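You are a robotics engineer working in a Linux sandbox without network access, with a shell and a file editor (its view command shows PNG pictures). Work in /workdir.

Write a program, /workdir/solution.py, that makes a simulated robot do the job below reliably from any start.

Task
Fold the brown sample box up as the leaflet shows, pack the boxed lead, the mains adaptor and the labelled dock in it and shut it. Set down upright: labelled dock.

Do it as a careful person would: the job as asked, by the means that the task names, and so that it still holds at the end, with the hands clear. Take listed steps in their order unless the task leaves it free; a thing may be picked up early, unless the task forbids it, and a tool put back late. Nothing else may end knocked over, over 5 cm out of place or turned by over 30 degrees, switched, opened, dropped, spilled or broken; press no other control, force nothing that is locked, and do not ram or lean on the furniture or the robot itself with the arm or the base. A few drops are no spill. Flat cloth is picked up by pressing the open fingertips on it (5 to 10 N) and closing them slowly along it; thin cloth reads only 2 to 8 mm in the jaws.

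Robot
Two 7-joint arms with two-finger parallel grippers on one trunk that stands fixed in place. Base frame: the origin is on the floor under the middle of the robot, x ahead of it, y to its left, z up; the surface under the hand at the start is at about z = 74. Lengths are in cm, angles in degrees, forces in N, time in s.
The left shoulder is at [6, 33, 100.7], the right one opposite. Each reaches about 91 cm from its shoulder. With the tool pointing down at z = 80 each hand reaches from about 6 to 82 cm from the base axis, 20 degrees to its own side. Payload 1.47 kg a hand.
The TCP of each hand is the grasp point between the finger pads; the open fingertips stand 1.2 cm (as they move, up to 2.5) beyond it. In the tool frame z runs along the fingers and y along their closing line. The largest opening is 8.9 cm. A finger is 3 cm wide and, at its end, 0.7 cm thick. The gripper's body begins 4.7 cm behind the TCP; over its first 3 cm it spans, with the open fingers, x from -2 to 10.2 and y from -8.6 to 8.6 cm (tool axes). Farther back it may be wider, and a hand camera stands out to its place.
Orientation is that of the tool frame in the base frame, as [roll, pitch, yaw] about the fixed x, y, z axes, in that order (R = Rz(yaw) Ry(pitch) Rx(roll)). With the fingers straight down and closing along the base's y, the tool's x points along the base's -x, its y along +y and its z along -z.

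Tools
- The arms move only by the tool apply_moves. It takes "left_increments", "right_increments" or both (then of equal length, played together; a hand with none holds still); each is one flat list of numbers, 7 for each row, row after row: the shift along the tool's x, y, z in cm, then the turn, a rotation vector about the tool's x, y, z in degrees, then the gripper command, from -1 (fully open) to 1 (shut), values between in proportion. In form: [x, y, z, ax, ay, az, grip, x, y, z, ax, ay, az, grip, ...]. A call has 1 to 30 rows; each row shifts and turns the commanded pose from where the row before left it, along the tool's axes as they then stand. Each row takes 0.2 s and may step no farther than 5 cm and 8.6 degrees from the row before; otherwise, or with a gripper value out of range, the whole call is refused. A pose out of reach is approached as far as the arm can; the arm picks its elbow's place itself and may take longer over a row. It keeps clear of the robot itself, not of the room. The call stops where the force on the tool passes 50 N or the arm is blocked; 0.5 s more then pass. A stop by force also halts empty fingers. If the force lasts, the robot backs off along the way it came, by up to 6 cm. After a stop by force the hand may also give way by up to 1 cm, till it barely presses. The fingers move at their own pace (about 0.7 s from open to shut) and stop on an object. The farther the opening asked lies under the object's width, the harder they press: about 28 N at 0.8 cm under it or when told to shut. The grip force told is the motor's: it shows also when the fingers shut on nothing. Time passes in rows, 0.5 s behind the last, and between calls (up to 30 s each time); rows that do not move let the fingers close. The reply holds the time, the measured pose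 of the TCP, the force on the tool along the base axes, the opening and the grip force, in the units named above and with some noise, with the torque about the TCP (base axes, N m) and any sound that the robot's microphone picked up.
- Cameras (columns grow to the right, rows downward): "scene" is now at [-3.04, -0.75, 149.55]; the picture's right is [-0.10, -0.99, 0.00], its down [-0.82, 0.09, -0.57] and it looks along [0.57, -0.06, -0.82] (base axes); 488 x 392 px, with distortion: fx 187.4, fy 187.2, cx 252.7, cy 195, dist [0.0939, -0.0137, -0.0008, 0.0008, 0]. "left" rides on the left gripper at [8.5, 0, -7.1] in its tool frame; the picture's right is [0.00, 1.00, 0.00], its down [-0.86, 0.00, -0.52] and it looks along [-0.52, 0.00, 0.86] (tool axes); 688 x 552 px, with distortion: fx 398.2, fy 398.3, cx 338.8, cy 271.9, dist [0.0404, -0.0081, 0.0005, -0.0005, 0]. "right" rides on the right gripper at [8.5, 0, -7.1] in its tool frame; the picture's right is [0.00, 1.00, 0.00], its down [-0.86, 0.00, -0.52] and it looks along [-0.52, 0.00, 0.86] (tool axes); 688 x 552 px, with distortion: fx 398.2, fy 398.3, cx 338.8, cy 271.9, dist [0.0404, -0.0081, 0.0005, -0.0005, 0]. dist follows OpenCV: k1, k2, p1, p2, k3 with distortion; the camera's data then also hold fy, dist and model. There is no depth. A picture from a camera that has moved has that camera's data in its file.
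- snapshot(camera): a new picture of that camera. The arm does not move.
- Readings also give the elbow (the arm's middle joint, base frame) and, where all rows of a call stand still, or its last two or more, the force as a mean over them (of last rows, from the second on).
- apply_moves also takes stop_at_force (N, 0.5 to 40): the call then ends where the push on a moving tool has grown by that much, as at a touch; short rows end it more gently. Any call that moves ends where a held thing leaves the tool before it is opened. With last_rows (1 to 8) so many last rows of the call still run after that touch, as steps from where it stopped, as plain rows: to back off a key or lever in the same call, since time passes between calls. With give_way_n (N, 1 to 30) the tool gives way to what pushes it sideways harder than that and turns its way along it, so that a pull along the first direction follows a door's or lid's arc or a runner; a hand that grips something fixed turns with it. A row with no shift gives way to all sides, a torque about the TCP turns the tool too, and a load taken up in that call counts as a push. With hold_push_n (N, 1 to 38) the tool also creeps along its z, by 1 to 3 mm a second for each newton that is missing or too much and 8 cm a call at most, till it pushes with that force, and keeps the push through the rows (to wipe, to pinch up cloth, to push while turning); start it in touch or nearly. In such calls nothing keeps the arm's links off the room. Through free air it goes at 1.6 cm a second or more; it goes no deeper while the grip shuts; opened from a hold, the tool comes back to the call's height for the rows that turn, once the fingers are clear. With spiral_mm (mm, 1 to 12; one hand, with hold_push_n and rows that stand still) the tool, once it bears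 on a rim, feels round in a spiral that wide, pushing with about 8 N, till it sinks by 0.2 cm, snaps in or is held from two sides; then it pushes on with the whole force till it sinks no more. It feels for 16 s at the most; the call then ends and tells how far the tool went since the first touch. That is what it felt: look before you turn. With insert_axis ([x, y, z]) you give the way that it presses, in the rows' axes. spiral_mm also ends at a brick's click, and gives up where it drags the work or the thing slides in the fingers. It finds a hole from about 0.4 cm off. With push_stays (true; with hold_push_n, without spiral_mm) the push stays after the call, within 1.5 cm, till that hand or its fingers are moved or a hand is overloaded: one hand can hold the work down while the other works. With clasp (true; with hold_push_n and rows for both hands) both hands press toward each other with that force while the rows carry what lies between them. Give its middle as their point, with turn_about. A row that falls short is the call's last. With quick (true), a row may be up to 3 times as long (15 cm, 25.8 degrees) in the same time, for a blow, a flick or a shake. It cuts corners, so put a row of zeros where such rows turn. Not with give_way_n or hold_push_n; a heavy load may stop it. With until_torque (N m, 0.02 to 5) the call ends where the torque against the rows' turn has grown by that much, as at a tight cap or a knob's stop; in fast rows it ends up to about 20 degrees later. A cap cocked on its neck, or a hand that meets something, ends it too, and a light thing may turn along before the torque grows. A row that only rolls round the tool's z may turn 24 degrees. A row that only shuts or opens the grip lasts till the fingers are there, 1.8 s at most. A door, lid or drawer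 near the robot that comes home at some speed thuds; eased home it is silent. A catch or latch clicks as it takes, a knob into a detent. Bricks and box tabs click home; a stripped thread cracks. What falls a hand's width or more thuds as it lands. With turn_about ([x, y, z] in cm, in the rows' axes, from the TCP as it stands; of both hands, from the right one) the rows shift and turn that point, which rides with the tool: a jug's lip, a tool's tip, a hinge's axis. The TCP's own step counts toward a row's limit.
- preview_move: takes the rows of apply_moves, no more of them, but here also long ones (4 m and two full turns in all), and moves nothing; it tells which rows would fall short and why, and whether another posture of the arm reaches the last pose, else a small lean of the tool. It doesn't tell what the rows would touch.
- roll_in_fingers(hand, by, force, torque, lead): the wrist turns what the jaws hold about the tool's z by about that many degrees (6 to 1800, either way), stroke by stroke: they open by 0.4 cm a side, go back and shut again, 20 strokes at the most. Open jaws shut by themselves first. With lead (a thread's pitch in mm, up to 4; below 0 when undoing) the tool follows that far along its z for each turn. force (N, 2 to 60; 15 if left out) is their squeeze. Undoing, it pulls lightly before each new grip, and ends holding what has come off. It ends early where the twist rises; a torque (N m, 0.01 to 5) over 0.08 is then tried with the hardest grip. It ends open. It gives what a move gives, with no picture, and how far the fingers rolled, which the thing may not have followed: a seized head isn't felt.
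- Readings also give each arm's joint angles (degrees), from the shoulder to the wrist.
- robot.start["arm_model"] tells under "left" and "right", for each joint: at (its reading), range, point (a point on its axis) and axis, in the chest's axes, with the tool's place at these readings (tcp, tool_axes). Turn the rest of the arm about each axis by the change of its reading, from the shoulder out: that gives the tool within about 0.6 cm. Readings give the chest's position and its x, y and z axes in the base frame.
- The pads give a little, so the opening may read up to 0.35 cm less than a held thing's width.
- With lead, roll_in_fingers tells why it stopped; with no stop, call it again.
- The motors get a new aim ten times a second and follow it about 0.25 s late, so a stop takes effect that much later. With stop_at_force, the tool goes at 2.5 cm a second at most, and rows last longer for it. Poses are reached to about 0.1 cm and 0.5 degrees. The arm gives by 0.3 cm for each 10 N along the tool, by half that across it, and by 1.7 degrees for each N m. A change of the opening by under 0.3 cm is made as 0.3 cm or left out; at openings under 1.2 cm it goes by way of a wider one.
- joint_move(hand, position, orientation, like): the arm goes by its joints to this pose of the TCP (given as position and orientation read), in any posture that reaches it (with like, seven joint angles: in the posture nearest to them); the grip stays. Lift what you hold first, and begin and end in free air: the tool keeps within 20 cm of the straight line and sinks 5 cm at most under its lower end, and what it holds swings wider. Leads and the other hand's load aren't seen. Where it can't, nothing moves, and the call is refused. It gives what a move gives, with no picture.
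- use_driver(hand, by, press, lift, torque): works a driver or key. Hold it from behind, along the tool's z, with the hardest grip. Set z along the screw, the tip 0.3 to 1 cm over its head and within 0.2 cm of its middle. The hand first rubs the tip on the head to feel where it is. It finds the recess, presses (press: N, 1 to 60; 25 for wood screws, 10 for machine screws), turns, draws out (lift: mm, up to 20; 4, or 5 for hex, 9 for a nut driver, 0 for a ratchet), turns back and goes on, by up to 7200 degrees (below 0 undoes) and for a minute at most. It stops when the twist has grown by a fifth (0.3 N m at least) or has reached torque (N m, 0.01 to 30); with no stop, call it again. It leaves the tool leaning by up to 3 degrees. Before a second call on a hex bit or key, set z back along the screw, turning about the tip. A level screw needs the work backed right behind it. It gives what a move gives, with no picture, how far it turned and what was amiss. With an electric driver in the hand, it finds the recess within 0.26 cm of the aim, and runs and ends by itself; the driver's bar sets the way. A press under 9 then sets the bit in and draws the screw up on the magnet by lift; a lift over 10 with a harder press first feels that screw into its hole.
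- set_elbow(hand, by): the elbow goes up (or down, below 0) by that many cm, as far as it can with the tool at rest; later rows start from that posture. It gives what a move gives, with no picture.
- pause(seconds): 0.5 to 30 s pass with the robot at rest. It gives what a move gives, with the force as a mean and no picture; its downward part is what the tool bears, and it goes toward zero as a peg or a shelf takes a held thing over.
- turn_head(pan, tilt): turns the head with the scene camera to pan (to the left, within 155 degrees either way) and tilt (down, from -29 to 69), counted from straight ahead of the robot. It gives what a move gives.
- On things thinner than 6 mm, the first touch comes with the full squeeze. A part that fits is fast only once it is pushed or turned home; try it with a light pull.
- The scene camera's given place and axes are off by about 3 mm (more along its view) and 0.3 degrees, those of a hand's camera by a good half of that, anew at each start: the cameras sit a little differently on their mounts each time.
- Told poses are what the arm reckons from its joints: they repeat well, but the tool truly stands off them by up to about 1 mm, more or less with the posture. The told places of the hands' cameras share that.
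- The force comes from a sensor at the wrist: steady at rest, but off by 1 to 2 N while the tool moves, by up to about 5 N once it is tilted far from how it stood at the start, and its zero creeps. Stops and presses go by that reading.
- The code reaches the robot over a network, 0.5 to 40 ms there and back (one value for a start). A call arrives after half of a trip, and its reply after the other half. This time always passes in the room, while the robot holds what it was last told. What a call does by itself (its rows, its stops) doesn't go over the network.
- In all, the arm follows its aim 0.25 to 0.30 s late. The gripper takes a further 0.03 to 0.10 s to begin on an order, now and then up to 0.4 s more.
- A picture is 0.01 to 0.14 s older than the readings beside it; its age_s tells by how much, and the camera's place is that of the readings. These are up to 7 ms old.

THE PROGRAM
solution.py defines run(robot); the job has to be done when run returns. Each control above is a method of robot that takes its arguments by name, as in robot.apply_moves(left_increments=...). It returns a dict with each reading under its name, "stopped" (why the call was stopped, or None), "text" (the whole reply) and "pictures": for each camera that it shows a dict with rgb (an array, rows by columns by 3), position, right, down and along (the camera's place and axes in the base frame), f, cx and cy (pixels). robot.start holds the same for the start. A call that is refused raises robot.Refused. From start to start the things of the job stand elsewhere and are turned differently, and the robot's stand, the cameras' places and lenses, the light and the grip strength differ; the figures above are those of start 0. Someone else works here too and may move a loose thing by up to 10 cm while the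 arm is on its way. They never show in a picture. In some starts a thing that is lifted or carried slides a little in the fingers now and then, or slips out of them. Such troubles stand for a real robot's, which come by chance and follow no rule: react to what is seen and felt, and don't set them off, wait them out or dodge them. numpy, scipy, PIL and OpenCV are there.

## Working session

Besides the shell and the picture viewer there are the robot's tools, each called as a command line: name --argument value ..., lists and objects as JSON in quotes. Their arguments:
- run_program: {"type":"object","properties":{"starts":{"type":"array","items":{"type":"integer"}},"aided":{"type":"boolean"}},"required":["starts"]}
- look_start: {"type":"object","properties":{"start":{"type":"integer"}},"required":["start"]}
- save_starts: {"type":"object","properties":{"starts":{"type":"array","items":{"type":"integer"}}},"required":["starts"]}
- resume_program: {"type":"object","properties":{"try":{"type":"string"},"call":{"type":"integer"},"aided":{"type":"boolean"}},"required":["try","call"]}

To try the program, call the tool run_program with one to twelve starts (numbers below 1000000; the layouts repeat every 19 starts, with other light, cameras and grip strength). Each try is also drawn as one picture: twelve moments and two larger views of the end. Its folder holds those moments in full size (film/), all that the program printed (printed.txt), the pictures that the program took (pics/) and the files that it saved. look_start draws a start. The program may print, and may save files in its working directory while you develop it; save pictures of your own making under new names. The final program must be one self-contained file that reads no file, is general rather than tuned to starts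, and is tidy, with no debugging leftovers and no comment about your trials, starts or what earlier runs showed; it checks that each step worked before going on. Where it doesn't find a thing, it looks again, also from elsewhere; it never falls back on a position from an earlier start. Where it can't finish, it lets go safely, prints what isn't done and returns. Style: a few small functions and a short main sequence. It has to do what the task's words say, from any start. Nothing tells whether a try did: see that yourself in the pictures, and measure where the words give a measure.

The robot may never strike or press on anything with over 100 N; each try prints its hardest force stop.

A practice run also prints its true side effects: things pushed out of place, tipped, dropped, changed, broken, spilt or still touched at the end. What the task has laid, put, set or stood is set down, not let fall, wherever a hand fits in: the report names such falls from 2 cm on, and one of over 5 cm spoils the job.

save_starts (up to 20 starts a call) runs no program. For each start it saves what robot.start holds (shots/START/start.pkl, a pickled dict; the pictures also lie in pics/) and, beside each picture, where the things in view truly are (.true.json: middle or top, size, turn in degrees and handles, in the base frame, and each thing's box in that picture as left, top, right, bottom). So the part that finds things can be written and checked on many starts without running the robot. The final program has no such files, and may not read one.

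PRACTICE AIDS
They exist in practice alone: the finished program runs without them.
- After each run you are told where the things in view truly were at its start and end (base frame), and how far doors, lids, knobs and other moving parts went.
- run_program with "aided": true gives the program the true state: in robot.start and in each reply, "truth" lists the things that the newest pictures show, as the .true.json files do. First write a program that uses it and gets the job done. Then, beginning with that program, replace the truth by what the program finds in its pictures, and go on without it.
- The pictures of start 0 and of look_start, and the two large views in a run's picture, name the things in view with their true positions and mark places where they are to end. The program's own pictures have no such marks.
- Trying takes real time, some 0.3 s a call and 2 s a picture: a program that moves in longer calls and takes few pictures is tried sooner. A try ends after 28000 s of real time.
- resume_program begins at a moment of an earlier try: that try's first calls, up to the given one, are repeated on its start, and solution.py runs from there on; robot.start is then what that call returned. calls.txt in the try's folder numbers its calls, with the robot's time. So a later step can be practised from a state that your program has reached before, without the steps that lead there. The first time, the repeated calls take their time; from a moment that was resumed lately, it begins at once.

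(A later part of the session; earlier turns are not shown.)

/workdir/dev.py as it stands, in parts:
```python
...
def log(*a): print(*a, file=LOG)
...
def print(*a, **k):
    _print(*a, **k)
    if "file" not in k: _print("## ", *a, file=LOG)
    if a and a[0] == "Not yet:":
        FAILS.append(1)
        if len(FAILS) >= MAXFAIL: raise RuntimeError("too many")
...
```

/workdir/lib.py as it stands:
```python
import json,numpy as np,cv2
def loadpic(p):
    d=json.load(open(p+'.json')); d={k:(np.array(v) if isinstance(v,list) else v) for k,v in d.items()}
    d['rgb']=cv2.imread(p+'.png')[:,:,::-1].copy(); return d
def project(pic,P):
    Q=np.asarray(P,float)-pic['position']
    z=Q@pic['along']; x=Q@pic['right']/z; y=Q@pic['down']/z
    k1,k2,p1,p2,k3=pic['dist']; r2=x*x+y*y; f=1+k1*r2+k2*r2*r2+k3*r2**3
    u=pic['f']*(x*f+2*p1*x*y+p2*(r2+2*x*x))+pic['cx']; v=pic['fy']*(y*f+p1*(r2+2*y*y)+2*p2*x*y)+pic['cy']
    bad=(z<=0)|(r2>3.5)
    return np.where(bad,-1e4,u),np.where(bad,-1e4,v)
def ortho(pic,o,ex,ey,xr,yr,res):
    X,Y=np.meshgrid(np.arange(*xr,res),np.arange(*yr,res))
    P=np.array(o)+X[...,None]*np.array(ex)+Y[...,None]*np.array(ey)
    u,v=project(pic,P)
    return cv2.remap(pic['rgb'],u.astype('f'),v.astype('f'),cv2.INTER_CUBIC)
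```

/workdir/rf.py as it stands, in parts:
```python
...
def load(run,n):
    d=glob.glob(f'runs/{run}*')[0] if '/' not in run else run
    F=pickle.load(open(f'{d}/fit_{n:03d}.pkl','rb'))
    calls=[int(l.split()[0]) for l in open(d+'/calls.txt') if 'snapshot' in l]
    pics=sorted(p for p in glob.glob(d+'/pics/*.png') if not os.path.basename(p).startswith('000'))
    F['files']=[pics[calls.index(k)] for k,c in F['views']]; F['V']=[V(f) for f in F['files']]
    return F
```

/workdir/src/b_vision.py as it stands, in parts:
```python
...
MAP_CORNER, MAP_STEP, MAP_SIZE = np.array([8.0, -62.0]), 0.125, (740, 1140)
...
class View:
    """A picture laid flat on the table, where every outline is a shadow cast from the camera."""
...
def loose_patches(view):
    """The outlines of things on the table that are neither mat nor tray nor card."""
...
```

```bash
cd /workdir && for s in 2 5 8 12 10 11; do echo == $s; grep "roll_inner_wall\|seat_wall_top.*F\[.*[0-9][0-9]\.[0-9]\]" runs/047_start$s/log.txt | grep -v "travel" | sed -e 's/  */ /g; s/\[ /[/g; s/ \]/]/g; s/apply //; s/roll_inner_wall<roll<fold_front//; s/STOP stopped.*limit at/STOP/; s/(the readings.*//' | cut -c1-110 | awk 'NR>3' | head -24; done
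```

```text
== 2
215 511s  l[48.1 34.1 79.] F[-11.6 -0.1 13.1] w2.4/13 
216 512s  l[48.1 34.1 79.] F[-14.2 -5.5 19.5] w2.3/25 {to=94 in=68 box[48.1 26.4 74.1 179. 0.]} 
217 515s  l[48.2 34.2 78.9] F[-18.1 -7.2 35.2] w2.3/25 {in=70} 
218 516s  l[48.3 34.1 78.7] F[-17.1 -7.3 37.9] w2.3/26 {to=92 in=71} 
219 518s  l[48.4 34.1 78.5] F[-16. -7.2 39.3] w2.4/28 {in=72} 
220 519s  l[48.5 34.1 78.4] F[-14.9 -8.7 40.8] w2.4/28 {to=91 in=73} 
221 520s  l[48.6 34.1 78.1] F[-13.6 -8.3 40.9] w2.4/28 {in=74} 
222 522s  l[48.7 34.1 77.9] F[-11.9 -7.6 41.] w2.4/28 {to=88 in=77} 
223 523s  l[48.9 34.1 77.5] F[-8.4 -7.1 37.1] w2.2/24 {to=82 in=86} 
224 524s  l[48.9 34.2 77.5] F[-10.2 -8.4 43.4] w2.2/23 
225 526s  l[48.9 34.2 77.5] F[-1.1 0.2 2.7] w2.2/22 {to=80 in=88} STOP 54 N 
242 564s  l[48.6 37.4 81.5] F[0.1 0.2 0.] w8.8/0 
243 569s  l[48.5 34.4 82.3] F[-1.2 2.4 -0.6] w5.9/1 {fr=85 to=55 s+=89 e++=89 s-=86 e+-=89} 
244 576s  l[48.6 34.7 79.3] F[0.1 -1. 3.4] w1.9/2 {fr=89 to=70 in=97 s-=88} 
245 577s  l[48.8 34.7 78.9] F[-1.1 -2. 0.8] w1.8/1 {to=76 in=93} STOP stopped in row 3 (left hand): the held t
246 579s  l[49.2 34.6 78.9] F[-1.8 2.1 3.] w1.9/3 {to=80 in=88} 
247 581s  l[49.2 34.8 78.9] F[-4.8 -1.4 9.7] w1.6/16 {to=75 in=96} 
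248 583s  l[49.3 34.8 78.7] F[-7.5 -2.8 21.5] w1.6/17 
249 584s  l[49.4 34.7 78.5] F[-6.3 -2.7 22.4] w1.7/18 {in=97} 
250 586s  l[49.5 34.7 78.3] F[-5.6 -4.4 22.7] w1.7/17 {to=74} 
251 587s  l[49.5 34.8 78.] F[-4.5 -4. 24.1] w1.7/17 {in=98} 
252 588s  l[49.6 34.8 77.7] F[-2.9 -3.8 22.9] w1.6/17 {to=73 in=100} 
253 590s  l[49.6 34.8 77.6] F[-5.4 -4.6 28.3] w1.6/15 
254 591s  l[49.6 35. 77.6] F[-6.5 -3.5 33.1] w1.2/27 {to=70 in=109} 
== 5
200 470s  l[45.2 34.4 79.2] F[-1.5 -0.1 -0.2] w1.9/3 
201 473s  l[45.8 34.5 78.9] F[-4.5 0.9 0.6] w2.0/5 {to=82 in=85} 
202 474s  l[45.8 34.6 78.9] F[-7. -1.7 8.9] w1.7/17 {to=75 in=96 box[45.2 26.4 74.1 178. 0.]} 
203 477s  l[46. 34.7 78.5] F[-6.5 -1.7 18.7] w1.6/15 {to=74 in=99} 
204 478s  l[46.1 34.7 78.2] F[-4.9 -2. 17.7] w1.6/14 {to=72 in=101} 
205 479s  l[46.2 34.7 77.9] F[-2.6 -0.7 16.1] w1.4/13 {to=71 in=104} 
206 481s  l[46.2 34.7 77.7] F[-2.9 -0.4 17.8] w1.4/12 {in=105} 
207 482s  l[46.2 34.7 77.6] F[-5.2 -0.9 26.3] w1.4/12 
208 483s  l[46.2 34.7 77.6] F[-6.6 -0.9 32.9] w1.4/12 
209 485s  l[46.2 34.8 77.5] F[-7.5 -1.1 40.4] w1.2/28 {in=107} 
210 486s  l[46.2 34.8 77.5] F[-7.9 0.5 44.] w1.2/28 
211 487s  l[46.3 34.9 77.6] F[0.5 -0.5 6.1] w1.0/27 {fr=90 in=110} STOP 67 N 
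232 535s press<pin<seat_wall_top l[45.8 34.4 82.8] F[-13.4 -2.5 32.1] w0.0/23 {to=92 in=87 s+=89} !! heard: cl
== 8
243 577s  l[43.8 34.3 79.] F[-12.4 -0.4 15.9] w2.3/15 {to=95 in=67 box[44.1 26.6 74.1 180. 0.]} 
244 578s  l[43.8 34.4 79.] F[-14. -4.9 20.8] w2.3/26 {to=93 in=69} 
245 580s  l[43.9 34.4 78.9] F[-17.6 -6.1 36.] w2.3/26 {in=70} 
246 582s  l[44.1 34.3 78.7] F[-17.2 -6.1 37.5] w2.3/27 {to=92 in=72} 
247 583s  l[44.1 34.3 78.6] F[-16.1 -7.7 39.2] w2.3/27 {in=72} 
248 585s  l[44.3 34.3 78.3] F[-14.8 -7.7 39.5] w2.4/28 {to=90 in=74} 
249 586s  l[44.4 34.3 78.1] F[-12.6 -8.6 39.5] w2.4/28 {in=75} 
250 587s  l[44.5 34.4 77.6] F[-9.2 -6.2 36.4] w2.1/23 {to=81 in=87} 
251 589s  l[44.5 34.4 77.6] F[-9.9 -7. 41.1] w2.1/23 
252 590s  l[44.6 34.5 77.6] F[-12.5 -5.5 48.1] w2.0/24 {to=78 in=92} STOP 51 N 
269 626s  l[44. 37.4 81.4] F[0.1 -0.4 -0.4] w8.8/0 
270 632s  l[44.1 34.3 82.4] F[-0.5 1.6 -0.9] w5.8/1 {fr=87 s+=89 e++=89 e+-=89} 
271 639s  l[44.1 34.8 79.2] F[1.4 1.9 2.7] w1.9/3 {fr=89 to=77 in=89 s-=88} 
272 641s  l[44.3 34.7 78.9] F[1.5 1.9 -0.3] w1.9/3 {to=80 in=88} STOP stopped in row 5 (left hand): the held t
273 644s  l[44.9 34.8 78.8] F[-0.5 0.4 0.2] w1.9/12 {to=79 in=90} 
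274 645s  l[44.9 35.1 78.8] F[-2.4 -0.5 8.9] w1.2/8 {to=70 in=107} 
275 648s  l[45. 35.1 78.1] F[-1.2 -0.3 11.3] w1.3/9 
276 649s  l[45.1 35.1 77.9] F[-1.4 -1.2 11.4] w1.3/9 
277 650s  l[45.1 35. 77.7] F[-1. 0.1 14.6] w1.3/9 
278 652s  l[45.1 35.1 77.6] F[-2.8 -0.1 21.7] w1.3/9 
279 653s  l[45.1 35.1 77.6] F[-4.8 -0.6 31.3] w1.2/9 
280 655s  l[45. 35.1 77.5] F[-7.6 0.7 42.9] w1.2/17 
281 656s  l[45. 35.1 77.5] F[-7.3 2.5 46.8] w1.1/27 {in=108} 
282 658s  l[44.8 35.3 78.] F[2.6 2. -4.2] w1.0/28 {in=110 ba=1 box[44.2 27. 74.4 -180. 1.]} 
== 12
229 548s  l[48. 34.3 79.] F[-12.5 -1.2 11.9] w2.3/11 {box[48.2 26.7 74.1 -180. 0.]} 
230 549s  l[48.1 34.4 79.1] F[-13.8 -6.1 17.1] w2.3/26 {to=94 in=68} 
231 551s  l[48.1 34.4 79.1] F[-19.4 -7.8 34.8] w2.2/24 {in=70} 
232 553s  l[48.1 34.4 79.] F[-20.8 -8.2 40.3] w2.2/25 {to=92} 
233 554s  l[48.3 34.4 78.8] F[-20.4 -8.1 42.4] w2.3/26 {in=71} 
234 555s  l[48.4 34.4 78.6] F[-19.3 -8.1 45.] w2.2/23 {to=88 in=77} STOP 50 N 
251 592s  l[48.5 38. 81.4] F[0.1 0. -0.6] w8.8/0 
252 598s  l[48.5 34.8 82.4] F[0.5 2.1 -1.] w5.8/1 {fr=86 s+=89 e++=89 s-=86 e+-=89} 
253 604s  l[48.5 35.1 79.4] F[-0.6 -0.3 5.3] w1.9/3 {fr=89 to=86 in=79 s-=89} 
254 606s  l[48.9 35. 78.8] F[-8.1 0.2 6.5] w2.1/7 {box[48.9 27.3 74.1 180. 0.]} 
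255 608s  l[48.9 35.1 78.8] F[-8.6 -3.3 12.] w1.9/21 {to=82 in=86} 
256 610s  l[49. 35.1 78.8] F[-15.3 -4.9 30.] w1.9/21 {in=87} 
257 612s  l[49. 35.2 78.7] F[-15. -5.3 32.] w1.9/22 {to=81} 
258 613s  l[49.1 35.1 78.4] F[-14.6 -5.1 33.6] w1.9/21 {in=88} 
259 614s  l[49.2 35.1 78.2] F[-13.6 -4.8 34.5] w1.9/22 {to=80} 
260 616s  l[49.3 35.1 78.] F[-12.4 -6.1 35.5] w1.9/22 {in=90} 
261 617s  l[49.4 35.1 77.7] F[-9.6 -6.2 34.6] w1.9/21 {to=77 in=93} 
262 619s  l[49.5 35.2 77.6] F[-10.3 -6.4 37.] w1.9/20 {in=95} 
263 620s  l[49.5 35.2 77.6] F[-12.8 -5.1 43.] w1.9/19 {to=76} 
264 621s  l[49.5 35.1 77.6] F[-14.8 -5. 48.1] w1.9/18 {in=96} STOP 51 N 
== 10
273 640s  r[55.9 13.8 78.6] F[-3.2 -1.1 0.3] w2.0/3 {fr=89 to=63 in=106} 
274 642s  r[55.9 13.4 78.5] F[-3.6 -1.9 2.3] w1.0/3 {to=65 in=114 s+=88} 
275 644s  r[56.1 13.3 78.] F[1. 0.8 -0.1] w0.9/2 STOP stopped in row 6 (right hand): the held thing left the t
276 645s  r[56.1 13.4 78.] F[-0.5 -1.6 3.2] w0.9/3 
277 646s  r[56.2 13.4 77.7] F[-0.7 -2.3 4.7] w0.9/3 
278 648s  r[56.2 13.4 77.7] F[-3.5 -4.6 9.4] w1.0/3 
279 649s  r[56.2 13.4 77.7] F[-4.6 -5.7 12.2] w1.0/4 {to=67 in=112} 
280 650s  r[56.2 13.4 77.7] F[-4.5 -6.3 15.9] w1.0/4 {to=69 in=110} 
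281 652s  r[56.2 13.4 77.6] F[-5.9 -7. 19.9] w1.0/4 {to=71 in=108 s-=88} 
282 653s  r[56.2 13.4 77.6] F[-8.8 -10.5 25.5] w0.9/16 {to=73 in=107} 
283 655s  r[56.2 13.4 77.6] F[-10.7 -12.4 29.9] w0.9/16 
284 656s  r[56.2 13.4 77.6] F[-12. -13.5 32.6] w0.9/16 {to=75 in=105} 
285 658s  r[56.3 13.4 77.6] F[-13.3 -14.6 35.4] w0.9/16 {to=77 in=103} 
286 659s  r[56.3 13.4 77.5] F[-14. -15. 37.1] w0.9/16 {to=80 in=100} !! heard: click, click
287 660s  r[56.1 13.3 77.7] F[4.2 2.1 -8.] w0.9/16 
288 662s  r[56.1 13.4 78.3] F[-0. -0.4 0.2] w3.4/0 {to=79} 
295 675s joint park<pin<seat_wall_top l[40. 58. 102.] F[-0.4 -0.2 0.4] w0.0/23 q[-32 -11 -4 120 -1 71 -36] e[5
298 686s press<pin<seat_wall_top r[55.5 14. 82.9] F[-9.9 -8.4 29.3] w0.0/21 {fr=90 to=90 in=89 s+=89 box[55.5 
== 11
272 629s  l[55.6 33.5 79.3] F[-15. -0.9 15.8] w2.3/14 {box[55.9 25.8 74.1 179. 0.]} 
273 630s  l[55.6 33.5 79.3] F[-16.2 -4. 19.8] w2.2/26 {to=94 in=68} 
274 632s  l[55.6 33.5 79.3] F[-22.2 -4.6 35.9] w2.2/25 {in=69} 
275 634s  l[55.7 33.5 79.2] F[-24.7 -4.8 39.9] w2.2/25 {to=93} 
276 635s  l[55.8 33.5 79.1] F[-0.3 1.2 2.8] w2.1/24 {to=90 in=74} STOP 50 N 
293 671s  l[56.3 37. 81.4] F[0.9 -0.2 0.] w8.8/0 
294 677s  l[56.2 33.9 82.3] F[1. 1.6 -0.8] w5.8/1 {fr=86 to=55 e++=89 s-=86 e+-=89} 
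295 684s  l[56.3 34.2 79.] F[2.2 -0.6 -0.9] w1.9/2 {fr=89 to=80 in=88 s-=88} STOP stopped in row 29 (left hand
296 685s  l[56.3 34.2 79.] F[-0.6 -0.3 -0.4] w1.9/2 
297 687s  l[57. 34.2 78.9] F[-4.1 1.8 3.1] w1.9/5 {to=81} 
298 689s  l[57. 34.4 78.9] F[-6.3 -0.2 7.3] w1.6/16 {to=74 in=97} 
299 691s  l[57.1 34.4 78.9] F[-13.9 -0.3 22.7] w1.6/16 
300 693s  l[57.1 34.4 78.8] F[-12.3 -0.1 24.6] w1.6/16 {in=98} 
301 694s  l[57.2 34.6 78.6] F[-13.1 2.3 26.9] w1.0/23 {fr=90 to=76 in=104} 
302 695s  l[57.2 34.7 78.5] F[-15.9 1.8 30.3] w1.0/23 {to=80 in=101} !! heard: click, click
303 696s  l[57.2 34.7 78.5] F[0.3 2.2 2.4] w1.0/23 
304 698s  l[57.2 34.5 78.3] F[0.4 -0.2 0.2] w3.6/0 {in=99} 
311 711s joint park<pin<seat_wall_top r[54. -31. 102.1] F[-0.2 -0.6 0.] w0.0/22 q[4 1 -2 107 0 72 2] e[11.6 -3
314 723s press<pin<seat_wall_top l[57.1 34.2 82.9] F[-10.1 -1. 30.9] w0.0/21 {to=94 in=85 s+=90 s-=90 box[56.9
```

```bash
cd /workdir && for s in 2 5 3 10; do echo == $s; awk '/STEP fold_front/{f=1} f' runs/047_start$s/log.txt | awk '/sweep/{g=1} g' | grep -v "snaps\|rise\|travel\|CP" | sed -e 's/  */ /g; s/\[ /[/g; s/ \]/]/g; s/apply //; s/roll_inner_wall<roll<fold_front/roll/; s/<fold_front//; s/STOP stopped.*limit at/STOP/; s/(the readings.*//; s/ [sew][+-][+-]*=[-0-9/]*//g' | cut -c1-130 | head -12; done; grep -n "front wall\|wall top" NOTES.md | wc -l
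```

```text
== 2
203 470s sweep<raise_wall l[47.7 38.2 86.8] F[0.8 1.7 -0.2] w0.0/22 {fr=74 to=10 in=7} 
204 476s raise_wall l[47.7 29.9 83.8] F[0.5 2.4 3.1] w0.0/23 {fr=90 to=69 in=13} 
205 482s raise_wall l[47.8 31.1 79.8] F[-1.4 -2.8 6.5] w0.0/22 {to=98 in=44} 
206 485s raise_wall l[47.8 40.2 89.5] F[0.2 0.1 -0.2] w0.0/23 {fr=51 to=54 in=21} 
 FIT 276cm 0.1s (47.8,26.4,89.7) err(-0.0,0.1,0.7) tilt 0/0 fr=52/51 to=29/54 in=52/21
212 496s roll l[47.8 37. 81.4] F[0. 0.3 0.2] w8.8/0 
213 502s roll l[47.8 33.9 82.4] F[0.4 2.4 -0.8] w5.8/1 {fr=87 to=59} 
214 509s roll l[47.9 34.2 79.4] F[-2.2 -2.4 7.7] w2.1/6 {fr=89 to=97 in=65} 
215 511s roll l[48.1 34.1 79.] F[-11.6 -0.1 13.1] w2.4/13 
216 512s roll l[48.1 34.1 79.] F[-14.2 -5.5 19.5] w2.3/25 {to=94 in=68 box[48.1 26.4 74.1 179. 0.]} 
217 515s roll l[48.2 34.2 78.9] F[-18.1 -7.2 35.2] w2.3/25 {in=70} 
218 516s roll l[48.3 34.1 78.7] F[-17.1 -7.3 37.9] w2.3/26 {to=92 in=71} 
== 5
188 430s sweep<raise_wall l[45.2 38.4 86.8] F[-0.4 1. -0.1] w0.0/23 {fr=74 to=8 in=7} 
189 437s raise_wall l[45. 30. 83.7] F[-0.2 0.5 4.] w0.0/23 {fr=91 to=70 in=14} 
190 442s raise_wall l[45.1 31.3 79.7] F[1.6 -2.8 4.9] w0.0/23 {fr=88 to=81 in=65} 
191 445s raise_wall l[45.3 40.4 89.5] F[0.2 -0.4 0.2] w0.0/23 {fr=51 to=44 in=34} 
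 FIT 246cm 0.2s (45.0,26.5,88.6) err(-0.0,0.1,-0.4) tilt 0/0 fr=51/51 to=27/44 in=53/34
197 456s roll l[45.2 37.1 81.3] F[1.6 -0.5 -0.6] w8.8/0 
198 462s roll l[45.2 34. 82.3] F[0.2 1.1 -0.2] w5.8/1 {fr=87 to=48 in=35} 
199 469s roll l[45.1 34.4 79.] F[-0.2 -2.6 0.4] w2.0/4 {fr=89 to=84 in=83} STOP stopped in row 29 (left hand): the held thing left
200 470s roll l[45.2 34.4 79.2] F[-1.5 -0.1 -0.2] w1.9/3 
201 473s roll l[45.8 34.5 78.9] F[-4.5 0.9 0.6] w2.0/5 {to=82 in=85} 
202 474s roll l[45.8 34.6 78.9] F[-7. -1.7 8.9] w1.7/17 {to=75 in=96 box[45.2 26.4 74.1 178. 0.]} 
203 477s roll l[46. 34.7 78.5] F[-6.5 -1.7 18.7] w1.6/15 {to=74 in=99} 
== 3
218 505s sweep<raise_wall l[51.8 38.6 86.8] F[1.2 1.3 -0.5] w0.0/23 {fr=73 to=12 in=7} 
219 512s raise_wall l[52.3 30.4 83.8] F[1.2 1.6 2.7] w0.0/22 {fr=90 to=69 in=14} 
220 517s raise_wall l[52.3 31.5 79.9] F[0.6 -2.8 6.2] w0.0/23 {to=98 in=43} 
221 520s raise_wall l[51.7 40.7 89.5] F[0.9 -0.2 -0.5] w0.0/22 {fr=51 to=54 in=20} 
 FIT 204cm 0.2s (52.6,26.8,93.0) err(-0.0,-0.0,0.0) tilt 0/0 fr=51/51 to=27/54 in=51/20
227 531s roll l[52. 37.5 81.3] F[0.5 -0.2 -0.6] w8.8/0 
228 537s roll l[52.1 34.4 82.4] F[1.1 1.8 -1.8] w5.8/1 {fr=87 to=59} 
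229 544s roll l[52.2 34.7 79.4] F[-1.1 -1.1 7.3] w2.1/9 {fr=89 to=97 in=65} 
230 546s roll l[52.4 34.6 79.1] F[-11. -1.4 12.6] w2.4/13 {box[52.9 26.9 74.1 -178. 0.]} 
231 547s roll l[52.4 34.6 79.1] F[-12.2 -5.2 16.6] w2.3/25 {to=94 in=69} 
232 550s roll l[52.5 34.6 79.1] F[-17.5 -4.6 31.4] w2.2/24 {in=70} 
233 551s roll l[52.5 34.7 79.] F[-18.9 -4.8 35.] w2.3/25 {to=92} 
== 10
261 600s sweep<raise_wall r[55.1 9.5 86.8] F[0.4 -2. -0.1] w0.0/22 {fr=73 to=8 in=8} 
262 606s raise_wall r[55.1 17.9 84.] F[1.2 -0.7 4.] w0.0/21 {fr=91 to=66 in=14} 
263 611s raise_wall r[55.1 16.7 80.1] F[1.1 2.6 5.5] w0.0/21 {fr=88 to=72 in=72} 
264 615s raise_wall r[55.1 7.4 89.5] F[0.1 -0.4 0.] w0.0/21 {fr=51 to=39 in=38} 
 FIT 220cm 0.1s (55.3,21.7,-89.4) err(-0.0,0.1,-0.4) tilt 0/0 fr=51/51 to=27/39 in=51/38
270 626s roll r[55.4 11.1 81.4] F[0. -0.9 0.3] w8.8/0 
271 632s roll r[55.2 14.2 82.4] F[-0.6 -1.7 1.] w5.8/1 {fr=88 to=41 in=39} 
272 638s roll r[55.4 13.9 79.7] F[-1.8 -2.1 8.9] w2.2/7 {to=59 in=102} 
273 640s roll r[55.9 13.8 78.6] F[-3.2 -1.1 0.3] w2.0/3 {fr=89 to=63 in=106} 
274 642s roll r[55.9 13.4 78.5] F[-3.6 -1.9 2.3] w1.0/3 {to=65 in=114} 
275 644s roll r[56.1 13.3 78.] F[1. 0.8 -0.1] w0.9/2 STOP stopped in row 6 (right hand): the held thing left the tool; the command
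276 645s roll r[56.1 13.4 78.] F[-0.5 -1.6 3.2] w0.9/3 
11
```

```bash
cd /workdir
for s in 2 10 11 12 3 7; do echo == $s; grep -B1 "ITEM" runs/047_start$s/log.txt | grep -v "^--" | sed -e 's/ snaps right view<dev_view<sight//' | paste - - | sed -e 's/  */ /g' | cut -c1-140 | head -14; done
```

```text
== 2
433 972s 	 ITEM boxed lead score 0.97 (61.0,-31.2,86) ([60.9, -31.2, 75.4], -94.0, 0)
435 976s 	 ITEM boxed lead score 0.97 (61.0,-31.2,86) ([60.9, -31.2, 75.4], -94.0, 0)
448 1007s 	 ITEM boxed lead score 0.95 (47.5,21.2,92) ([47.3, 21.1, 75.3], -90.0, 0)
452 1013s 	 ITEM mains adaptor score 0.94 (52.7,-30.3,-101) ([52.7, -30.3, 75.7], -99.0, 0)
454 1017s 	 ITEM mains adaptor score 0.92 (52.9,-30.3,-101) ([52.7, -30.3, 75.7], -99.0, 0)
467 1048s 	 ITEM mains adaptor score 0.91 (39.6,24.4,93) ([39.4, 24.4, 75.6], -90.0, 0)
471 1053s 	 ITEM labelled dock score 0.89 (44.1,-29.5,-2) ([44.3, -29.4, 76.8], -92.0, 0)
473 1056s 	 ITEM labelled dock score 0.91 (44.2,-29.5,-2) ([44.3, -29.4, 76.8], -92.0, 0)
486 1086s 	 ITEM labelled dock score 0.53 (39.4,18.7,90) ([39.1, 17.9, 76.7], 1.0, 0)
490 1090s 	 ITEM labelled dock score 0.00 (44.2,-29.5,-2) ([39.1, 17.9, 76.7], 1.0, 0)
493 1096s 	 ITEM labelled dock score 0.73 (38.7,18.0,102) ([39.1, 17.9, 76.7], 1.0, 0)
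495 1100s 	 ITEM labelled dock score 0.48 (39.6,23.7,-92) ([39.1, 17.9, 76.7], 1.0, 0)
499 1106s 	 ITEM labelled dock score 0.70 (39.0,20.4,-105) ([39.1, 17.9, 76.7], 1.0, 0)
501 1109s 	 ITEM labelled dock score 0.46 (39.0,17.0,91) ([39.1, 17.9, 76.7], 1.0, 0)
== 10
457 1025s 	 ITEM boxed lead score 0.92 (58.3,-38.2,13) ([58.2, -38.2, 75.4], -167.0, 0)
459 1027s 	 ITEM boxed lead score 0.83 (58.3,-38.2,15) ([58.2, -38.2, 75.4], -167.0, 0)
470 1052s 	 ITEM boxed lead score 0.96 (51.0,1.5,91) ([50.9, 1.5, 75.3], -90.0, 0)
474 1056s 	 ITEM mains adaptor score 0.94 (56.6,-30.1,9) ([56.7, -30.2, 75.7], -172.0, 0)
476 1059s 	 ITEM mains adaptor score 0.93 (56.6,-30.1,9) ([56.7, -30.2, 75.7], -172.0, 0)
487 1082s 	 ITEM mains adaptor score 0.92 (42.9,-1.7,90) ([42.9, -1.9, 75.6], -89.0, 0)
491 1087s 	 ITEM labelled dock score 0.92 (54.9,-21.9,-74) ([55.0, -21.8, 76.8], -165.0, 0)
493 1092s 	 ITEM labelled dock score 0.96 (55.1,-21.9,-74) ([55.0, -21.8, 76.8], -165.0, 0)
504 1115s 	 ITEM labelled dock score 0.69 (42.9,0.8,89) ([43.0, 4.9, 76.7], -179.0, 0)
508 1120s 	 ITEM labelled dock score 0.00 (42.9,0.8,89) ([43.0, 4.9, 76.7], -179.0, 0)
511 1124s 	 ITEM labelled dock score 0.73 (42.1,5.3,100) ([43.0, 4.9, 76.7], -179.0, 0)
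513 1128s 	 ITEM labelled dock score 0.70 (43.1,0.5,-94) ([43.0, 4.9, 76.7], -179.0, 0)
515 1130s 	 ITEM labelled dock score 0.00 (43.1,0.5,-94) ([43.0, 4.9, 76.7], -179.0, 0)
519 1135s 	 ITEM labelled dock score 0.00 (43.1,0.5,-94) ([43.0, 4.9, 76.7], -179.0, 0)
== 11
470 1048s 	 ITEM boxed lead score 0.90 (65.4,-38.4,5) ([65.7, -38.3, 75.4], -175.0, 0)
472 1051s 	 ITEM boxed lead score 0.87 (65.4,-38.4,5) ([65.7, -38.3, 75.4], -175.0, 0)
485 1082s 	 ITEM boxed lead score 0.95 (51.7,16.8,-90) ([51.7, 17.0, 75.3], -90.0, 0)
489 1087s 	 ITEM mains adaptor score 0.95 (65.2,-30.1,0) ([65.3, -30.1, 75.7], 180.0, 0)
491 1089s 	 ITEM mains adaptor score 0.89 (65.3,-30.1,0) ([65.3, -30.1, 75.7], 180.0, 0)
504 1121s 	 ITEM mains adaptor score 0.91 (44.1,20.0,88) ([44.1, 20.1, 75.6], -90.0, 0)
508 1127s 	 ITEM labelled dock score 0.93 (64.7,-22.0,99) ([64.9, -21.6, 76.8], -173.0, 0)
510 1132s 	 ITEM labelled dock score 0.96 (64.9,-21.8,97) ([64.9, -21.6, 76.8], -173.0, 0)
523 1161s 	 ITEM labelled dock score 0.00 (64.9,-21.8,97) ([44.2, 13.5, 76.7], 180.0, 0)
527 1166s 	 ITEM labelled dock score 0.00 (64.9,-21.8,97) ([44.2, 13.5, 76.7], 180.0, 0)
530 1170s 	 ITEM labelled dock score 0.44 (43.6,13.4,-93) ([44.2, 13.5, 76.7], 180.0, 0)
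533 1175s 	 ITEM labelled dock score 0.00 (64.9,-21.8,97) ([44.2, 13.5, 76.7], 180.0, 0)
536 1180s 	 ITEM labelled dock score 0.00 (64.9,-21.8,97) ([44.2, 13.5, 76.7], 180.0, 0)
539 1184s 	 ITEM labelled dock score 0.00 (64.9,-21.8,97) ([44.2, 13.5, 76.7], 180.0, 0)
== 12
441 999s 	 ITEM boxed lead score 0.84 (39.6,-37.8,159) ([39.7, -37.8, 75.4], 160.0, 0)
443 1001s 	 ITEM boxed lead score 0.82 (39.5,-37.9,157) ([39.7, -37.8, 75.4], 160.0, 0)
456 1033s 	 ITEM boxed lead score 0.97 (47.1,20.7,90) ([47.1, 20.8, 75.3], -90.0, 0)
460 1040s 	 ITEM mains adaptor score 0.92 (42.8,-30.3,155) ([42.7, -30.2, 75.7], 155.0, 0)
462 1042s 	 ITEM mains adaptor score 0.91 (42.8,-30.3,153) ([42.7, -30.2, 75.7], 155.0, 0)
475 1074s 	 ITEM mains adaptor score 0.89 (39.4,24.1,-91) ([39.4, 24.0, 75.6], -90.0, 0)
479 1081s 	 ITEM labelled dock score 0.90 (45.8,-22.4,75) ([45.9, -22.3, 76.8], 162.0, 0)
481 1084s 	 ITEM labelled dock score 0.95 (46.0,-22.6,73) ([45.9, -22.3, 76.8], 162.0, 0)
494 1115s 	 ITEM labelled dock score 0.52 (39.4,16.9,89) ([39.4, 17.5, 76.7], 180.0, 0)
498 1120s 	 ITEM labelled dock score 0.00 (46.0,-22.6,73) ([39.4, 17.5, 76.7], 180.0, 0)
501 1126s 	 ITEM labelled dock score 0.50 (39.3,22.8,89) ([39.4, 17.5, 76.7], 180.0, 0)
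504 1131s 	 ITEM labelled dock score 0.76 (39.3,20.9,84) ([39.4, 17.5, 76.7], 180.0, 0)
506 1135s 	 ITEM labelled dock score 0.55 (39.4,17.1,90) ([39.4, 17.5, 76.7], 180.0, 0)
510 1141s 	 ITEM labelled dock score 0.00 (39.3,20.9,84) ([39.4, 17.5, 76.7], 180.0, 0)
== 3
440 987s 	 ITEM boxed lead score 0.86 (41.5,-42.3,120) ([41.6, -42.3, 75.4], 121.0, 0)
442 990s 	 ITEM boxed lead score 0.85 (41.5,-42.2,120) ([41.6, -42.3, 75.4], 121.0, 0)
455 1023s 	 ITEM boxed lead score 0.94 (47.1,21.1,-92) ([47.2, 21.1, 75.3], -91.0, 0)
459 1028s 	 ITEM mains adaptor score 0.94 (48.8,-38.4,-65) ([48.8, -38.3, 75.7], 116.0, 0)
461 1032s 	 ITEM mains adaptor score 0.90 (48.8,-38.4,-65) ([48.8, -38.3, 75.7], 116.0, 0)
474 1064s 	 ITEM mains adaptor score 0.87 (39.8,24.6,91) ([39.7, 24.6, 75.6], -91.0, 0)
478 1069s 	 ITEM labelled dock score 0.87 (56.2,-34.2,30) ([56.3, -34.2, 76.8], 123.0, 0)
480 1072s 	 ITEM labelled dock score 0.96 (56.3,-34.4,32) ([56.3, -34.2, 76.8], 123.0, 0)
491 1088s 	 ITEM labelled dock score 0.87 (57.2,-35.0,34) ([56.9, -35.2, 76.8], 124.0, 0)
493 1091s 	 ITEM labelled dock score 0.94 (56.9,-35.4,34) ([56.9, -35.2, 76.8], 124.0, 0)
506 1124s 	 ITEM labelled dock score 0.85 (39.7,17.0,-95) ([39.6, 17.7, 76.7], 179.0, 0)
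== 7
441 978s 	 ITEM boxed lead score 0.94 (59.8,-33.0,39) ([59.9, -33.2, 75.4], -141.0, 0)
443 981s 	 ITEM boxed lead score 0.84 (59.7,-33.3,35) ([59.9, -33.2, 75.4], -141.0, 0)
456 1012s 	 ITEM boxed lead score 0.95 (47.1,21.2,-90) ([47.1, 21.1, 75.3], -90.0, 0)
460 1017s 	 ITEM mains adaptor score 0.94 (55.0,-26.5,34) ([55.0, -26.6, 75.7], -146.0, 0)
462 1019s 	 ITEM mains adaptor score 0.90 (54.9,-26.6,36) ([55.0, -26.6, 75.7], -146.0, 0)
475 1050s 	 ITEM mains adaptor score 0.90 (39.2,24.7,-89) ([39.3, 24.6, 75.6], -90.0, 0)
479 1057s 	 ITEM labelled dock score 0.88 (49.6,-19.6,133) ([49.9, -19.8, 76.8], -139.0, 0)
481 1060s 	 ITEM labelled dock score 0.91 (49.9,-19.5,133) ([49.9, -19.8, 76.8], -139.0, 0)
494 1091s 	 ITEM labelled dock score 0.72 (39.4,16.9,83) ([39.4, 17.9, 76.7], -1.0, 0)
```

```bash
cd /workdir && cat > it6.py <<'E'
import sys,glob,json,pickle,re
exec(''.join(open(f).read() for f in sorted(glob.glob('src/*.py'))))
from lib import loadpic
def pic(run,call):
    # the picture taken by snapshot number `call`
    calls=[l for l in open(f'runs/{run}/log.txt') if re.match(r'\d+ \d+s snaps',l)]
    fs=sorted(glob.glob(f'runs/{run}/pics/*.png'))
    return fs
if __name__=='__main__':
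    print(open('runs/047_start2/calls.txt').read().split('\n')[484:489]); print([f[-14:] for f in pic('047_start2',0)][-40:])
E
python3 it6.py
```

```text
['485 1086.0 s apply_moves', '486 1086.1 s snapshot', '487 1087.5 s apply_moves', '488 1089.0 s joint_move', '489 1090.5 s apply_moves']
['/473_scene.png', '/475_right.png', '/477_right.png', '/483_scene.png', '/490_right.png', '/494_right.png', '/496_right.png', '/502_scene.png', '/509_right.png', '/513_right.png', '/515_right.png', '/521_scene.png', '/528_right.png', '/532_right.png', '/535_right.png', '/537_right.png', '/541_right.png', '/543_right.png', '/547_right.png', '/550_right.png', '/553_scene.png', '/555_right.png', '/557_right.png', '/560_right.png', '/563_right.png', '/566_right.png', '/569_scene.png', '/571_right.png', '/573_right.png', '/576_right.png', '/579_right.png', '/582_right.png', '/585_scene.png', '/587_right.png', '/589_right.png', '/592_right.png', '/595_right.png', '/598_right.png', '/601_scene.png', '/602_scene.png']
```

```bash
cd /workdir && cat > it6.py <<'E'
import sys,glob,json,pickle,re
exec(''.join(open(f).read() for f in sorted(glob.glob('src/*.py'))))
from lib import loadpic
def pics(run):
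    calls=[int(l.split()[0]) for l in open(f'runs/{run}/log.txt') if re.match(r'\d+ \d+s snaps',l)]
    fs=[f[:-4] for f in sorted(glob.glob(f'runs/{run}/pics/*.png'),key=lambda f:int(f.split('/')[-1].split('_')[0])) if '/000_' not in f]
    assert len(fs)==len(calls),(len(fs),len(calls))
    return dict(zip(calls,fs))
if __name__=='__main__':
    top,bot=[],[]
    for run,c in (('047_start2',486),('047_start10',504),('047_start11',523),('047_start12',494)):
        p=loadpic(pics(run)[c]); v=View('right',p); top.append(cv2.resize(p['rgb'],(380,305)))
        im=np.uint8(v.rgb)
        for m in loose_patches(v): cv2.drawContours(im,cv2.findContours(np.uint8(m),cv2.RETR_LIST,1)[0],-1,(255,0,0),1)
        im[v.mask['black']>0]=(0,90,0)
        cx,cy=((v.eye[:2]+8*v.axes[2,:2]/np.linalg.norm(v.axes[2,:2])-MAP_CORNER)/MAP_STEP).astype(int); bot.append(im[cy-150:cy+150,cx-190:cx+190])
    cv2.imwrite('v.png',np.vstack([np.hstack(top),np.hstack(bot)])[:,:,::-1])
E
python3 it6.py
```

```text
(no output)
```

View /workdir/v.png

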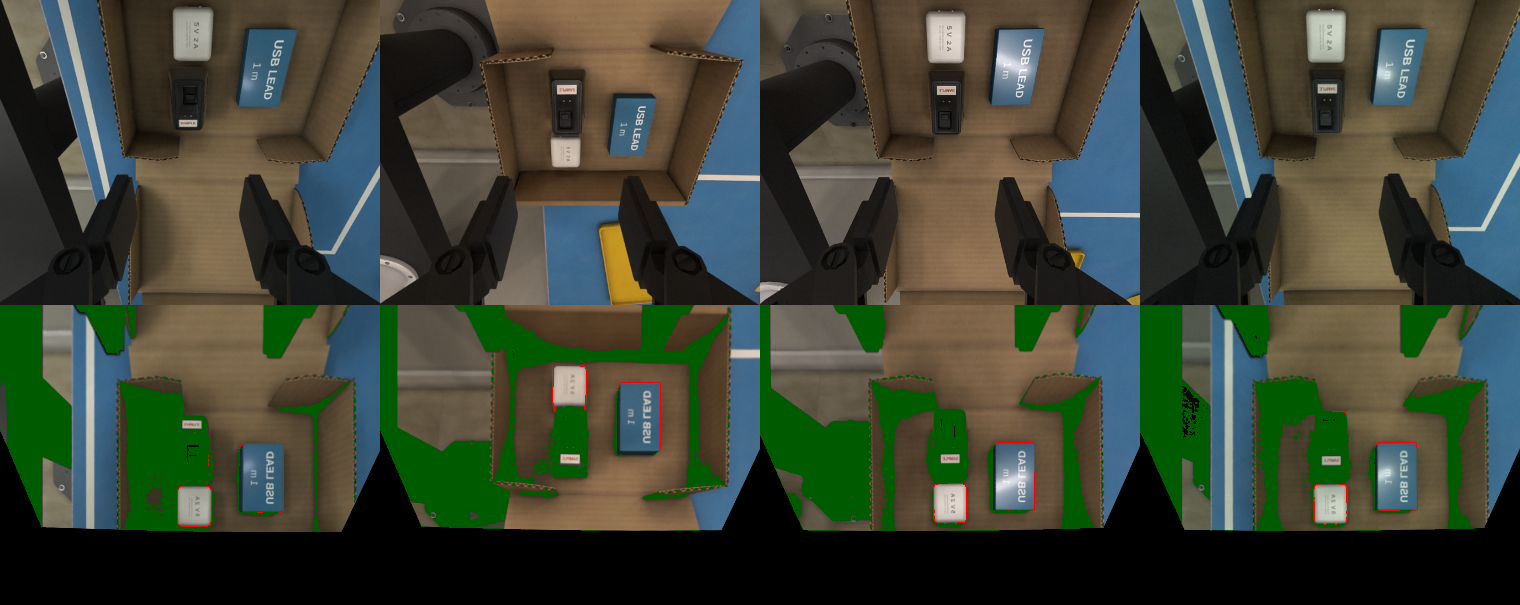

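```bash
cd /workdir && for s in 5 8; do echo == $s; awk '/STEP pack/{f=1} f' runs/047_start$s/log.txt | grep " q\[\|STOP.*block" | grep " r\[" | sed -e 's/  */ /g; s/\[ /[/g; s/ \]/]/g; s/apply //; s/STOP stopped.*the arm was/STOP/; s/; the commanded.*//; s/ w[0-9./]* / /' | cut -c1-190 | head -14; done; grep -B3 "out of reach" runs/047_start8/log.txt | sed -e 's/  */ /g; s/\[ /[/g; s/ \]/]/g; s/apply //' | cut -c1-170 | head -14; cat kin.py
```

```text
== 5
368 827s joint park<survey<pack r[54.1 -31.1 102.] F[-0.3 -0.7 0.1] q[-28 0 30 108 0 72 2] e[11.5 -32.9 130.] 
384 856s travel<sight<locate r[44. -28.4 102.] F[-0.1 -0.4 0.4] q[-20 -37 24 145 18 51 -7] e[-6.3 -26.1 126.9] 
386 859s travel<sight<locate r[47.8 -22.4 93.2] F[-0.3 -0.6 0.1] q[-32 -7 44 128 6 57 40] e[8. -29.9 130.2] 
399 889s travel<sight<pack_item r[46.7 20.9 93.8] F[-0.6 -0.7 0.3] q[31 55 50 52 -39 86 -21] e[26.3 -16.3 114.7] 
402 893s joint park<locate<pack_item r[54.1 -30.9 102.] F[-0.3 -0.8 -0.1] q[0 0 3 108 0 72 3] e[11.5 -32.8 129.9] 
403 896s travel<sight<locate r[44. -28.7 102.1] F[0. -0.6 0.8] q[4 -34 3 145 -1 49 8] e[-6. -33.6 128.] 
405 898s travel<sight<locate r[43.6 -29.8 93.5] F[-0.2 -0.5 0.1] q[-3 -16 8 139 2 57 35] e[3.2 -32.1 130.3] 
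418 929s travel<sight<pack_item r[39.2 24.4 94.] F[-0.3 -0.5 0.6] q[43 46 30 60 -22 80 -19] e[21.8 -14.5 117.9] 
421 933s joint park<locate<pack_item r[54. -30.9 102.] F[-0.7 -0.5 0.1] q[3 1 0 107 0 72 3] e[11.5 -32.7 129.9] 
422 936s travel<sight<locate r[44.1 -28.6 102.] F[-0.3 -0.3 0.4] q[5 -34 3 145 -1 48 8] e[-5.9 -33.7 128.] 
424 939s travel<sight<locate r[40.1 -35.1 101.9] F[-0.4 -0.6 0.3] q[10 -31 -12 138 -4 68 -48] e[-4.5 -35.9 128.4] STOP blocked (forearm on something outside)
425 941s joint park<survey<pack_item r[54. -31. 102.] F[-0.2 -0.5 0.6] q[6 0 -4 108 0 72 2] e[11.5 -32.8 130.] !! hardest press of base, trunk or arm so far: 55 N
428 944s travel<sight<locate r[44.7 -28.2 102.] F[-0.6 -0.2 0.1] q[4 -32 4 144 -1 48 8] e[-5.3 -33.5 128.3] !! hardest press of base, trunk or arm so far: 55 N
430 948s travel<sight<locate r[39.6 -36.1 102.] F[-0.3 -0.2 0.4] q[10 -30 -13 136 -6 71 -56] e[-4. -35.9 128.6] STOP blocked (forearm on something outside)
== 8
415 960s joint park<survey<pack r[54.1 -31.1 101.9] F[0.2 0. 0.3] q[-7 1 9 108 0 72 2] e[11.6 -32.8 129.9] 
431 990s travel<sight<locate r[29.6 -36.9 102.] F[-0.2 -0.8 0.1] q[-9 -71 -3 161 1 70 -11] e[-19.6 -29. 115.4] 
433 992s travel<sight<locate r[29.1 -26.9 93.4] F[0.2 0. 0.2] q[-2 -50 16 160 13 68 1] e[-13. -30.7 123.5] 
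446 1023s travel<sight<pack_item r[47.1 20.8 93.8] F[0.5 0.2 0.4] q[37 51 34 52 -26 83 -27] e[24.7 -15.5 115.8] 
449 1027s joint park<locate<pack_item r[54. -31.1 102.] F[0.5 -0.3 0.2] q[1 0 1 108 0 72 2] e[11.4 -32.8 130.] 
450 1029s travel<sight<locate r[29.6 -36.8 102.1] F[-0.8 -0.7 0.4] q[-3 -71 -6 161 -4 70 -6] e[-20. -32.1 115.1] 
452 1032s travel<sight<locate r[29.2 -35. 93.5] F[0.3 0.3 0.3] q[-2 -50 -2 161 -2 68 -1] e[-13. -32.5 123.6] 
465 1063s travel<sight<pack_item r[39.4 24.4 94.] F[0.5 0.1 0.2] q[45 46 27 59 -19 80 -22] e[21.4 -14.1 117.8] 
468 1067s joint park<locate<pack_item r[54. -31.1 102.] F[0.5 0.3 0.5] q[4 0 -1 108 0 72 3] e[11.4 -32.8 130.] 
469 1069s travel<sight<locate r[29.7 -37. 102.1] F[0.3 -0.6 0.1] q[-4 -70 -7 161 -4 70 -6] e[-19.9 -32. 115.4] 
471 1073s travel<sight<locate r[29.2 -41.6 102.] F[0.5 -0.5 -0.1] q[12 -59 -25 149 -17 81 -65] e[-15.7 -39.7 120.] STOP blocked (forearm on something outside)
472 1076s joint park<survey<pack_item r[54. -31.1 102.] F[0.3 0.1 0.2] q[5 0 -3 108 0 72 2] e[11.4 -32.8 130.] !! hardest press of base, trunk or arm so far: 53 N
475 1081s travel<sight<locate r[29.7 -35.8 102.1] F[-0.1 -0.8 0.] q[-2 -71 -5 161 -3 70 -4] e[-20. -32.5 115.1] !! hardest press of base, trunk or arm so far: 53 N
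477 1085s travel<sight<locate r[29.3 -40.9 102.] F[0.4 -0.2 0.] q[12 -59 -24 150 -16 80 -61] e[-15.8 -39.8 119.8] STOP blocked (forearm on something outside)
41 86s snaps scene view<dev_view<look 
 FIT 258cm 0.1s (42.4,24.7,89.5) err(0.0,0.0,0.5) tilt 0/0
42 90s travel<prise<bend l[23.1 28. 84.] F[0. 0. 0.] w0.0/23 q[-1 -64 25 181 25 63 93] e[-18.1 30.5 118.] 
43 91s prise<bend<fold_sides l[23.2 28. 83.9] F[0. 0.3 0.1] w0.0/22 !! left hand out of reach, approached as far as the arm can: row 1 (row 1: the arm would meet the robo
--
50 105s turn_ survey<bend<fold_sides 
51 105s snaps scene view<dev_view<survey 
 FIT 181cm 0.1s (42.4,24.6,89.5) err(-0.1,-0.1,0.5) tilt 0/0
## Not yet: left hand out of reach, approached as far as the arm can: row 1 (row 1: the arm would meet the robot's body; short by 0.4 cm and 0.0 degrees)
--
57 120s snaps scene view<dev_view<look 
 FIT 259cm 0.1s (42.5,24.9,89.5) err(-0.1,0.0,0.5) tilt 0/0
58 124s travel<prise<bend l[23.3 28.1 83.9] F[-0.1 0.1 0.3] w0.0/23 q[-1 -63 25 181 25 63 92] e[-18. 30.2 118.1] 
59 124s prise<bend<fold_sides l[23.3 28.1 83.9] F[-0.1 0.1 0.3] w0.0/23 !! left hand out of reach, approached as far as the arm can: row 1 (row 1: the arm would meet the 
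class Kin:
    def __init__(s,start,h):
        m=start['arm_model'][h]; C=np.array(start['chest position']); s.h=h
        s.q0=np.radians(m['at']); s.pt=np.array(m['point'])+C; s.ax=np.array([unit(a) for a in m['axis']])
        s.tcp=np.array(m['tcp'])+C; s.R0=Rot.from_matrix(np.array(m['tool_axes']).T).as_matrix(); s.lim=np.radians(m['range']); s.lim[3,0]=np.radians(19)
    def fk(s,q):
        Rs=Rot.from_rotvec(s.ax*(q-s.q0)[:,None]).as_matrix()
        R=np.eye(3); t=np.zeros(3); pts=[]; axs=[]
        for i in range(7):
            pts.append(R@s.pt[i]+t); axs.append(R@s.ax[i])
            t=t+R@(s.pt[i]-Rs[i]@s.pt[i]); R=R@Rs[i]
        return R@s.tcp+t,R@s.R0,np.array(pts),np.array(axs)
    def ik(s,p,R,q=None,pull=0.3,n=60):
        """posture with the elbow up (joint 3 near 0)"""
        if q is None:
            d=p-25*R[:,2]-s.pt[0]; az=np.arctan2(d[1],d[0])*s.ax[0,2]
            q=np.array([az,0,0,1.5,0,1.4,0.])
            _,Q,_,axs=s.fk(q); x=R[:,0]
            q[6]=np.arctan2(np.cross(Q[:,0],x)@axs[6],Q[:,0]@x)
        q=q.copy()
        for it in range(n):
            pp,Q,pts,axs=s.fk(q)
            e=np.r_[(p-pp)/30,Rot.from_matrix(R@Q.T).as_rotvec()]
            J=np.r_[np.cross(axs,pp-pts).T/30,axs.T]
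            Ji=J.T@np.linalg.inv(J@J.T+1e-3*np.eye(6))
            g=np.zeros(7); g[2]=-q[2]*pull*(it<n*0.7)
            d=Ji@e+g-Ji@(J@g); d*=min(1,0.4/max(1e-9,np.abs(d).max()))
            q=np.clip(q+d,s.lim[:,0],s.lim[:,1])
        return q,np.linalg.norm(e)*30
```

```bash
cd /workdir && python3 - <<'E'
import json,cv2,numpy as np
from lib import *
for i in range(19):
    T={t['name']:t for f in('scene','right','left') for t in json.load(open(f'shots/{i}/pics/000_{f}.true.json'))['things']}
    pc=T.get('polishing cloth')
    print(i,'lead',T['boxed lead']['centre'][:2],T['boxed lead']['yaw'],'adaptor',T['mains adaptor']['centre'][:2],'dock',T['labelled dock']['centre'][:2],'cloth',pc and pc['centre'][:2])
ims=[]
for i in (5,8,3,4):
    p=loadpic(f'shots/{i}/pics/000_scene'); ims.append(p['rgb'][:,100:])
cv2.imwrite('v.png',np.hstack(ims)[:,:,::-1])
E
```

```text
0 lead [50.1, -39.2] 157.0 adaptor [53.5, -31.8] dock [57.1, -24.1] cloth None
1 lead [55.9, -24.7] -52.0 adaptor [49.2, -29.5] dock [42.4, -34.5] cloth None
2 lead [60.9, -31.2] -94.0 adaptor [52.7, -30.3] dock [44.3, -29.4] cloth None
3 lead [41.6, -42.3] 121.0 adaptor [48.8, -38.3] dock [56.3, -34.3] cloth None
4 lead [46.5, -40.1] -144.0 adaptor [41.9, -33.3] dock [37.1, -26.3] cloth [74.4, -42.8]
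5 lead [48.0, -22.5] -30.0 adaptor [43.7, -29.5] dock [39.2, -36.8] cloth None
6 lead [55.9, -33.7] -156.0 adaptor [52.8, -26.1] dock [49.5, -18.2] cloth [74.4, -37.8]
7 lead [59.9, -33.2] -141.0 adaptor [55.0, -26.6] dock [49.9, -19.8] cloth None
8 lead [29.3, -26.8] 2.0 adaptor [29.3, -35.0] dock [29.2, -43.5] cloth None
9 lead [42.1, -24.4] -124.0 adaptor [35.5, -19.5] dock [28.6, -14.6] cloth None
10 lead [58.2, -38.2] -167.0 adaptor [56.7, -30.2] dock [55.0, -21.8] cloth None
11 lead [65.7, -38.3] -175.0 adaptor [65.3, -30.1] dock [64.9, -21.6] cloth None
12 lead [39.7, -37.8] 160.0 adaptor [42.7, -30.2] dock [45.9, -22.3] cloth None
13 lead [54.4, -23.2] -57.0 adaptor [47.4, -27.4] dock [40.1, -31.7] cloth None
14 lead [56.1, -32.7] -156.0 adaptor [53.1, -25.1] dock [50.0, -17.2] cloth None
15 lead [61.6, -18.5] 8.0 adaptor [62.4, -26.6] dock [63.2, -35.1] cloth None
16 lead [50.1, -20.6] -20.0 adaptor [47.0, -28.2] dock [43.8, -36.1] cloth None
17 lead [56.4, -36.0] -110.0 adaptor [48.8, -32.9] dock [40.9, -29.6] cloth None
18 lead [55.5, -32.1] -126.0 adaptor [49.1, -27.0] dock [42.5, -21.7] cloth None
```

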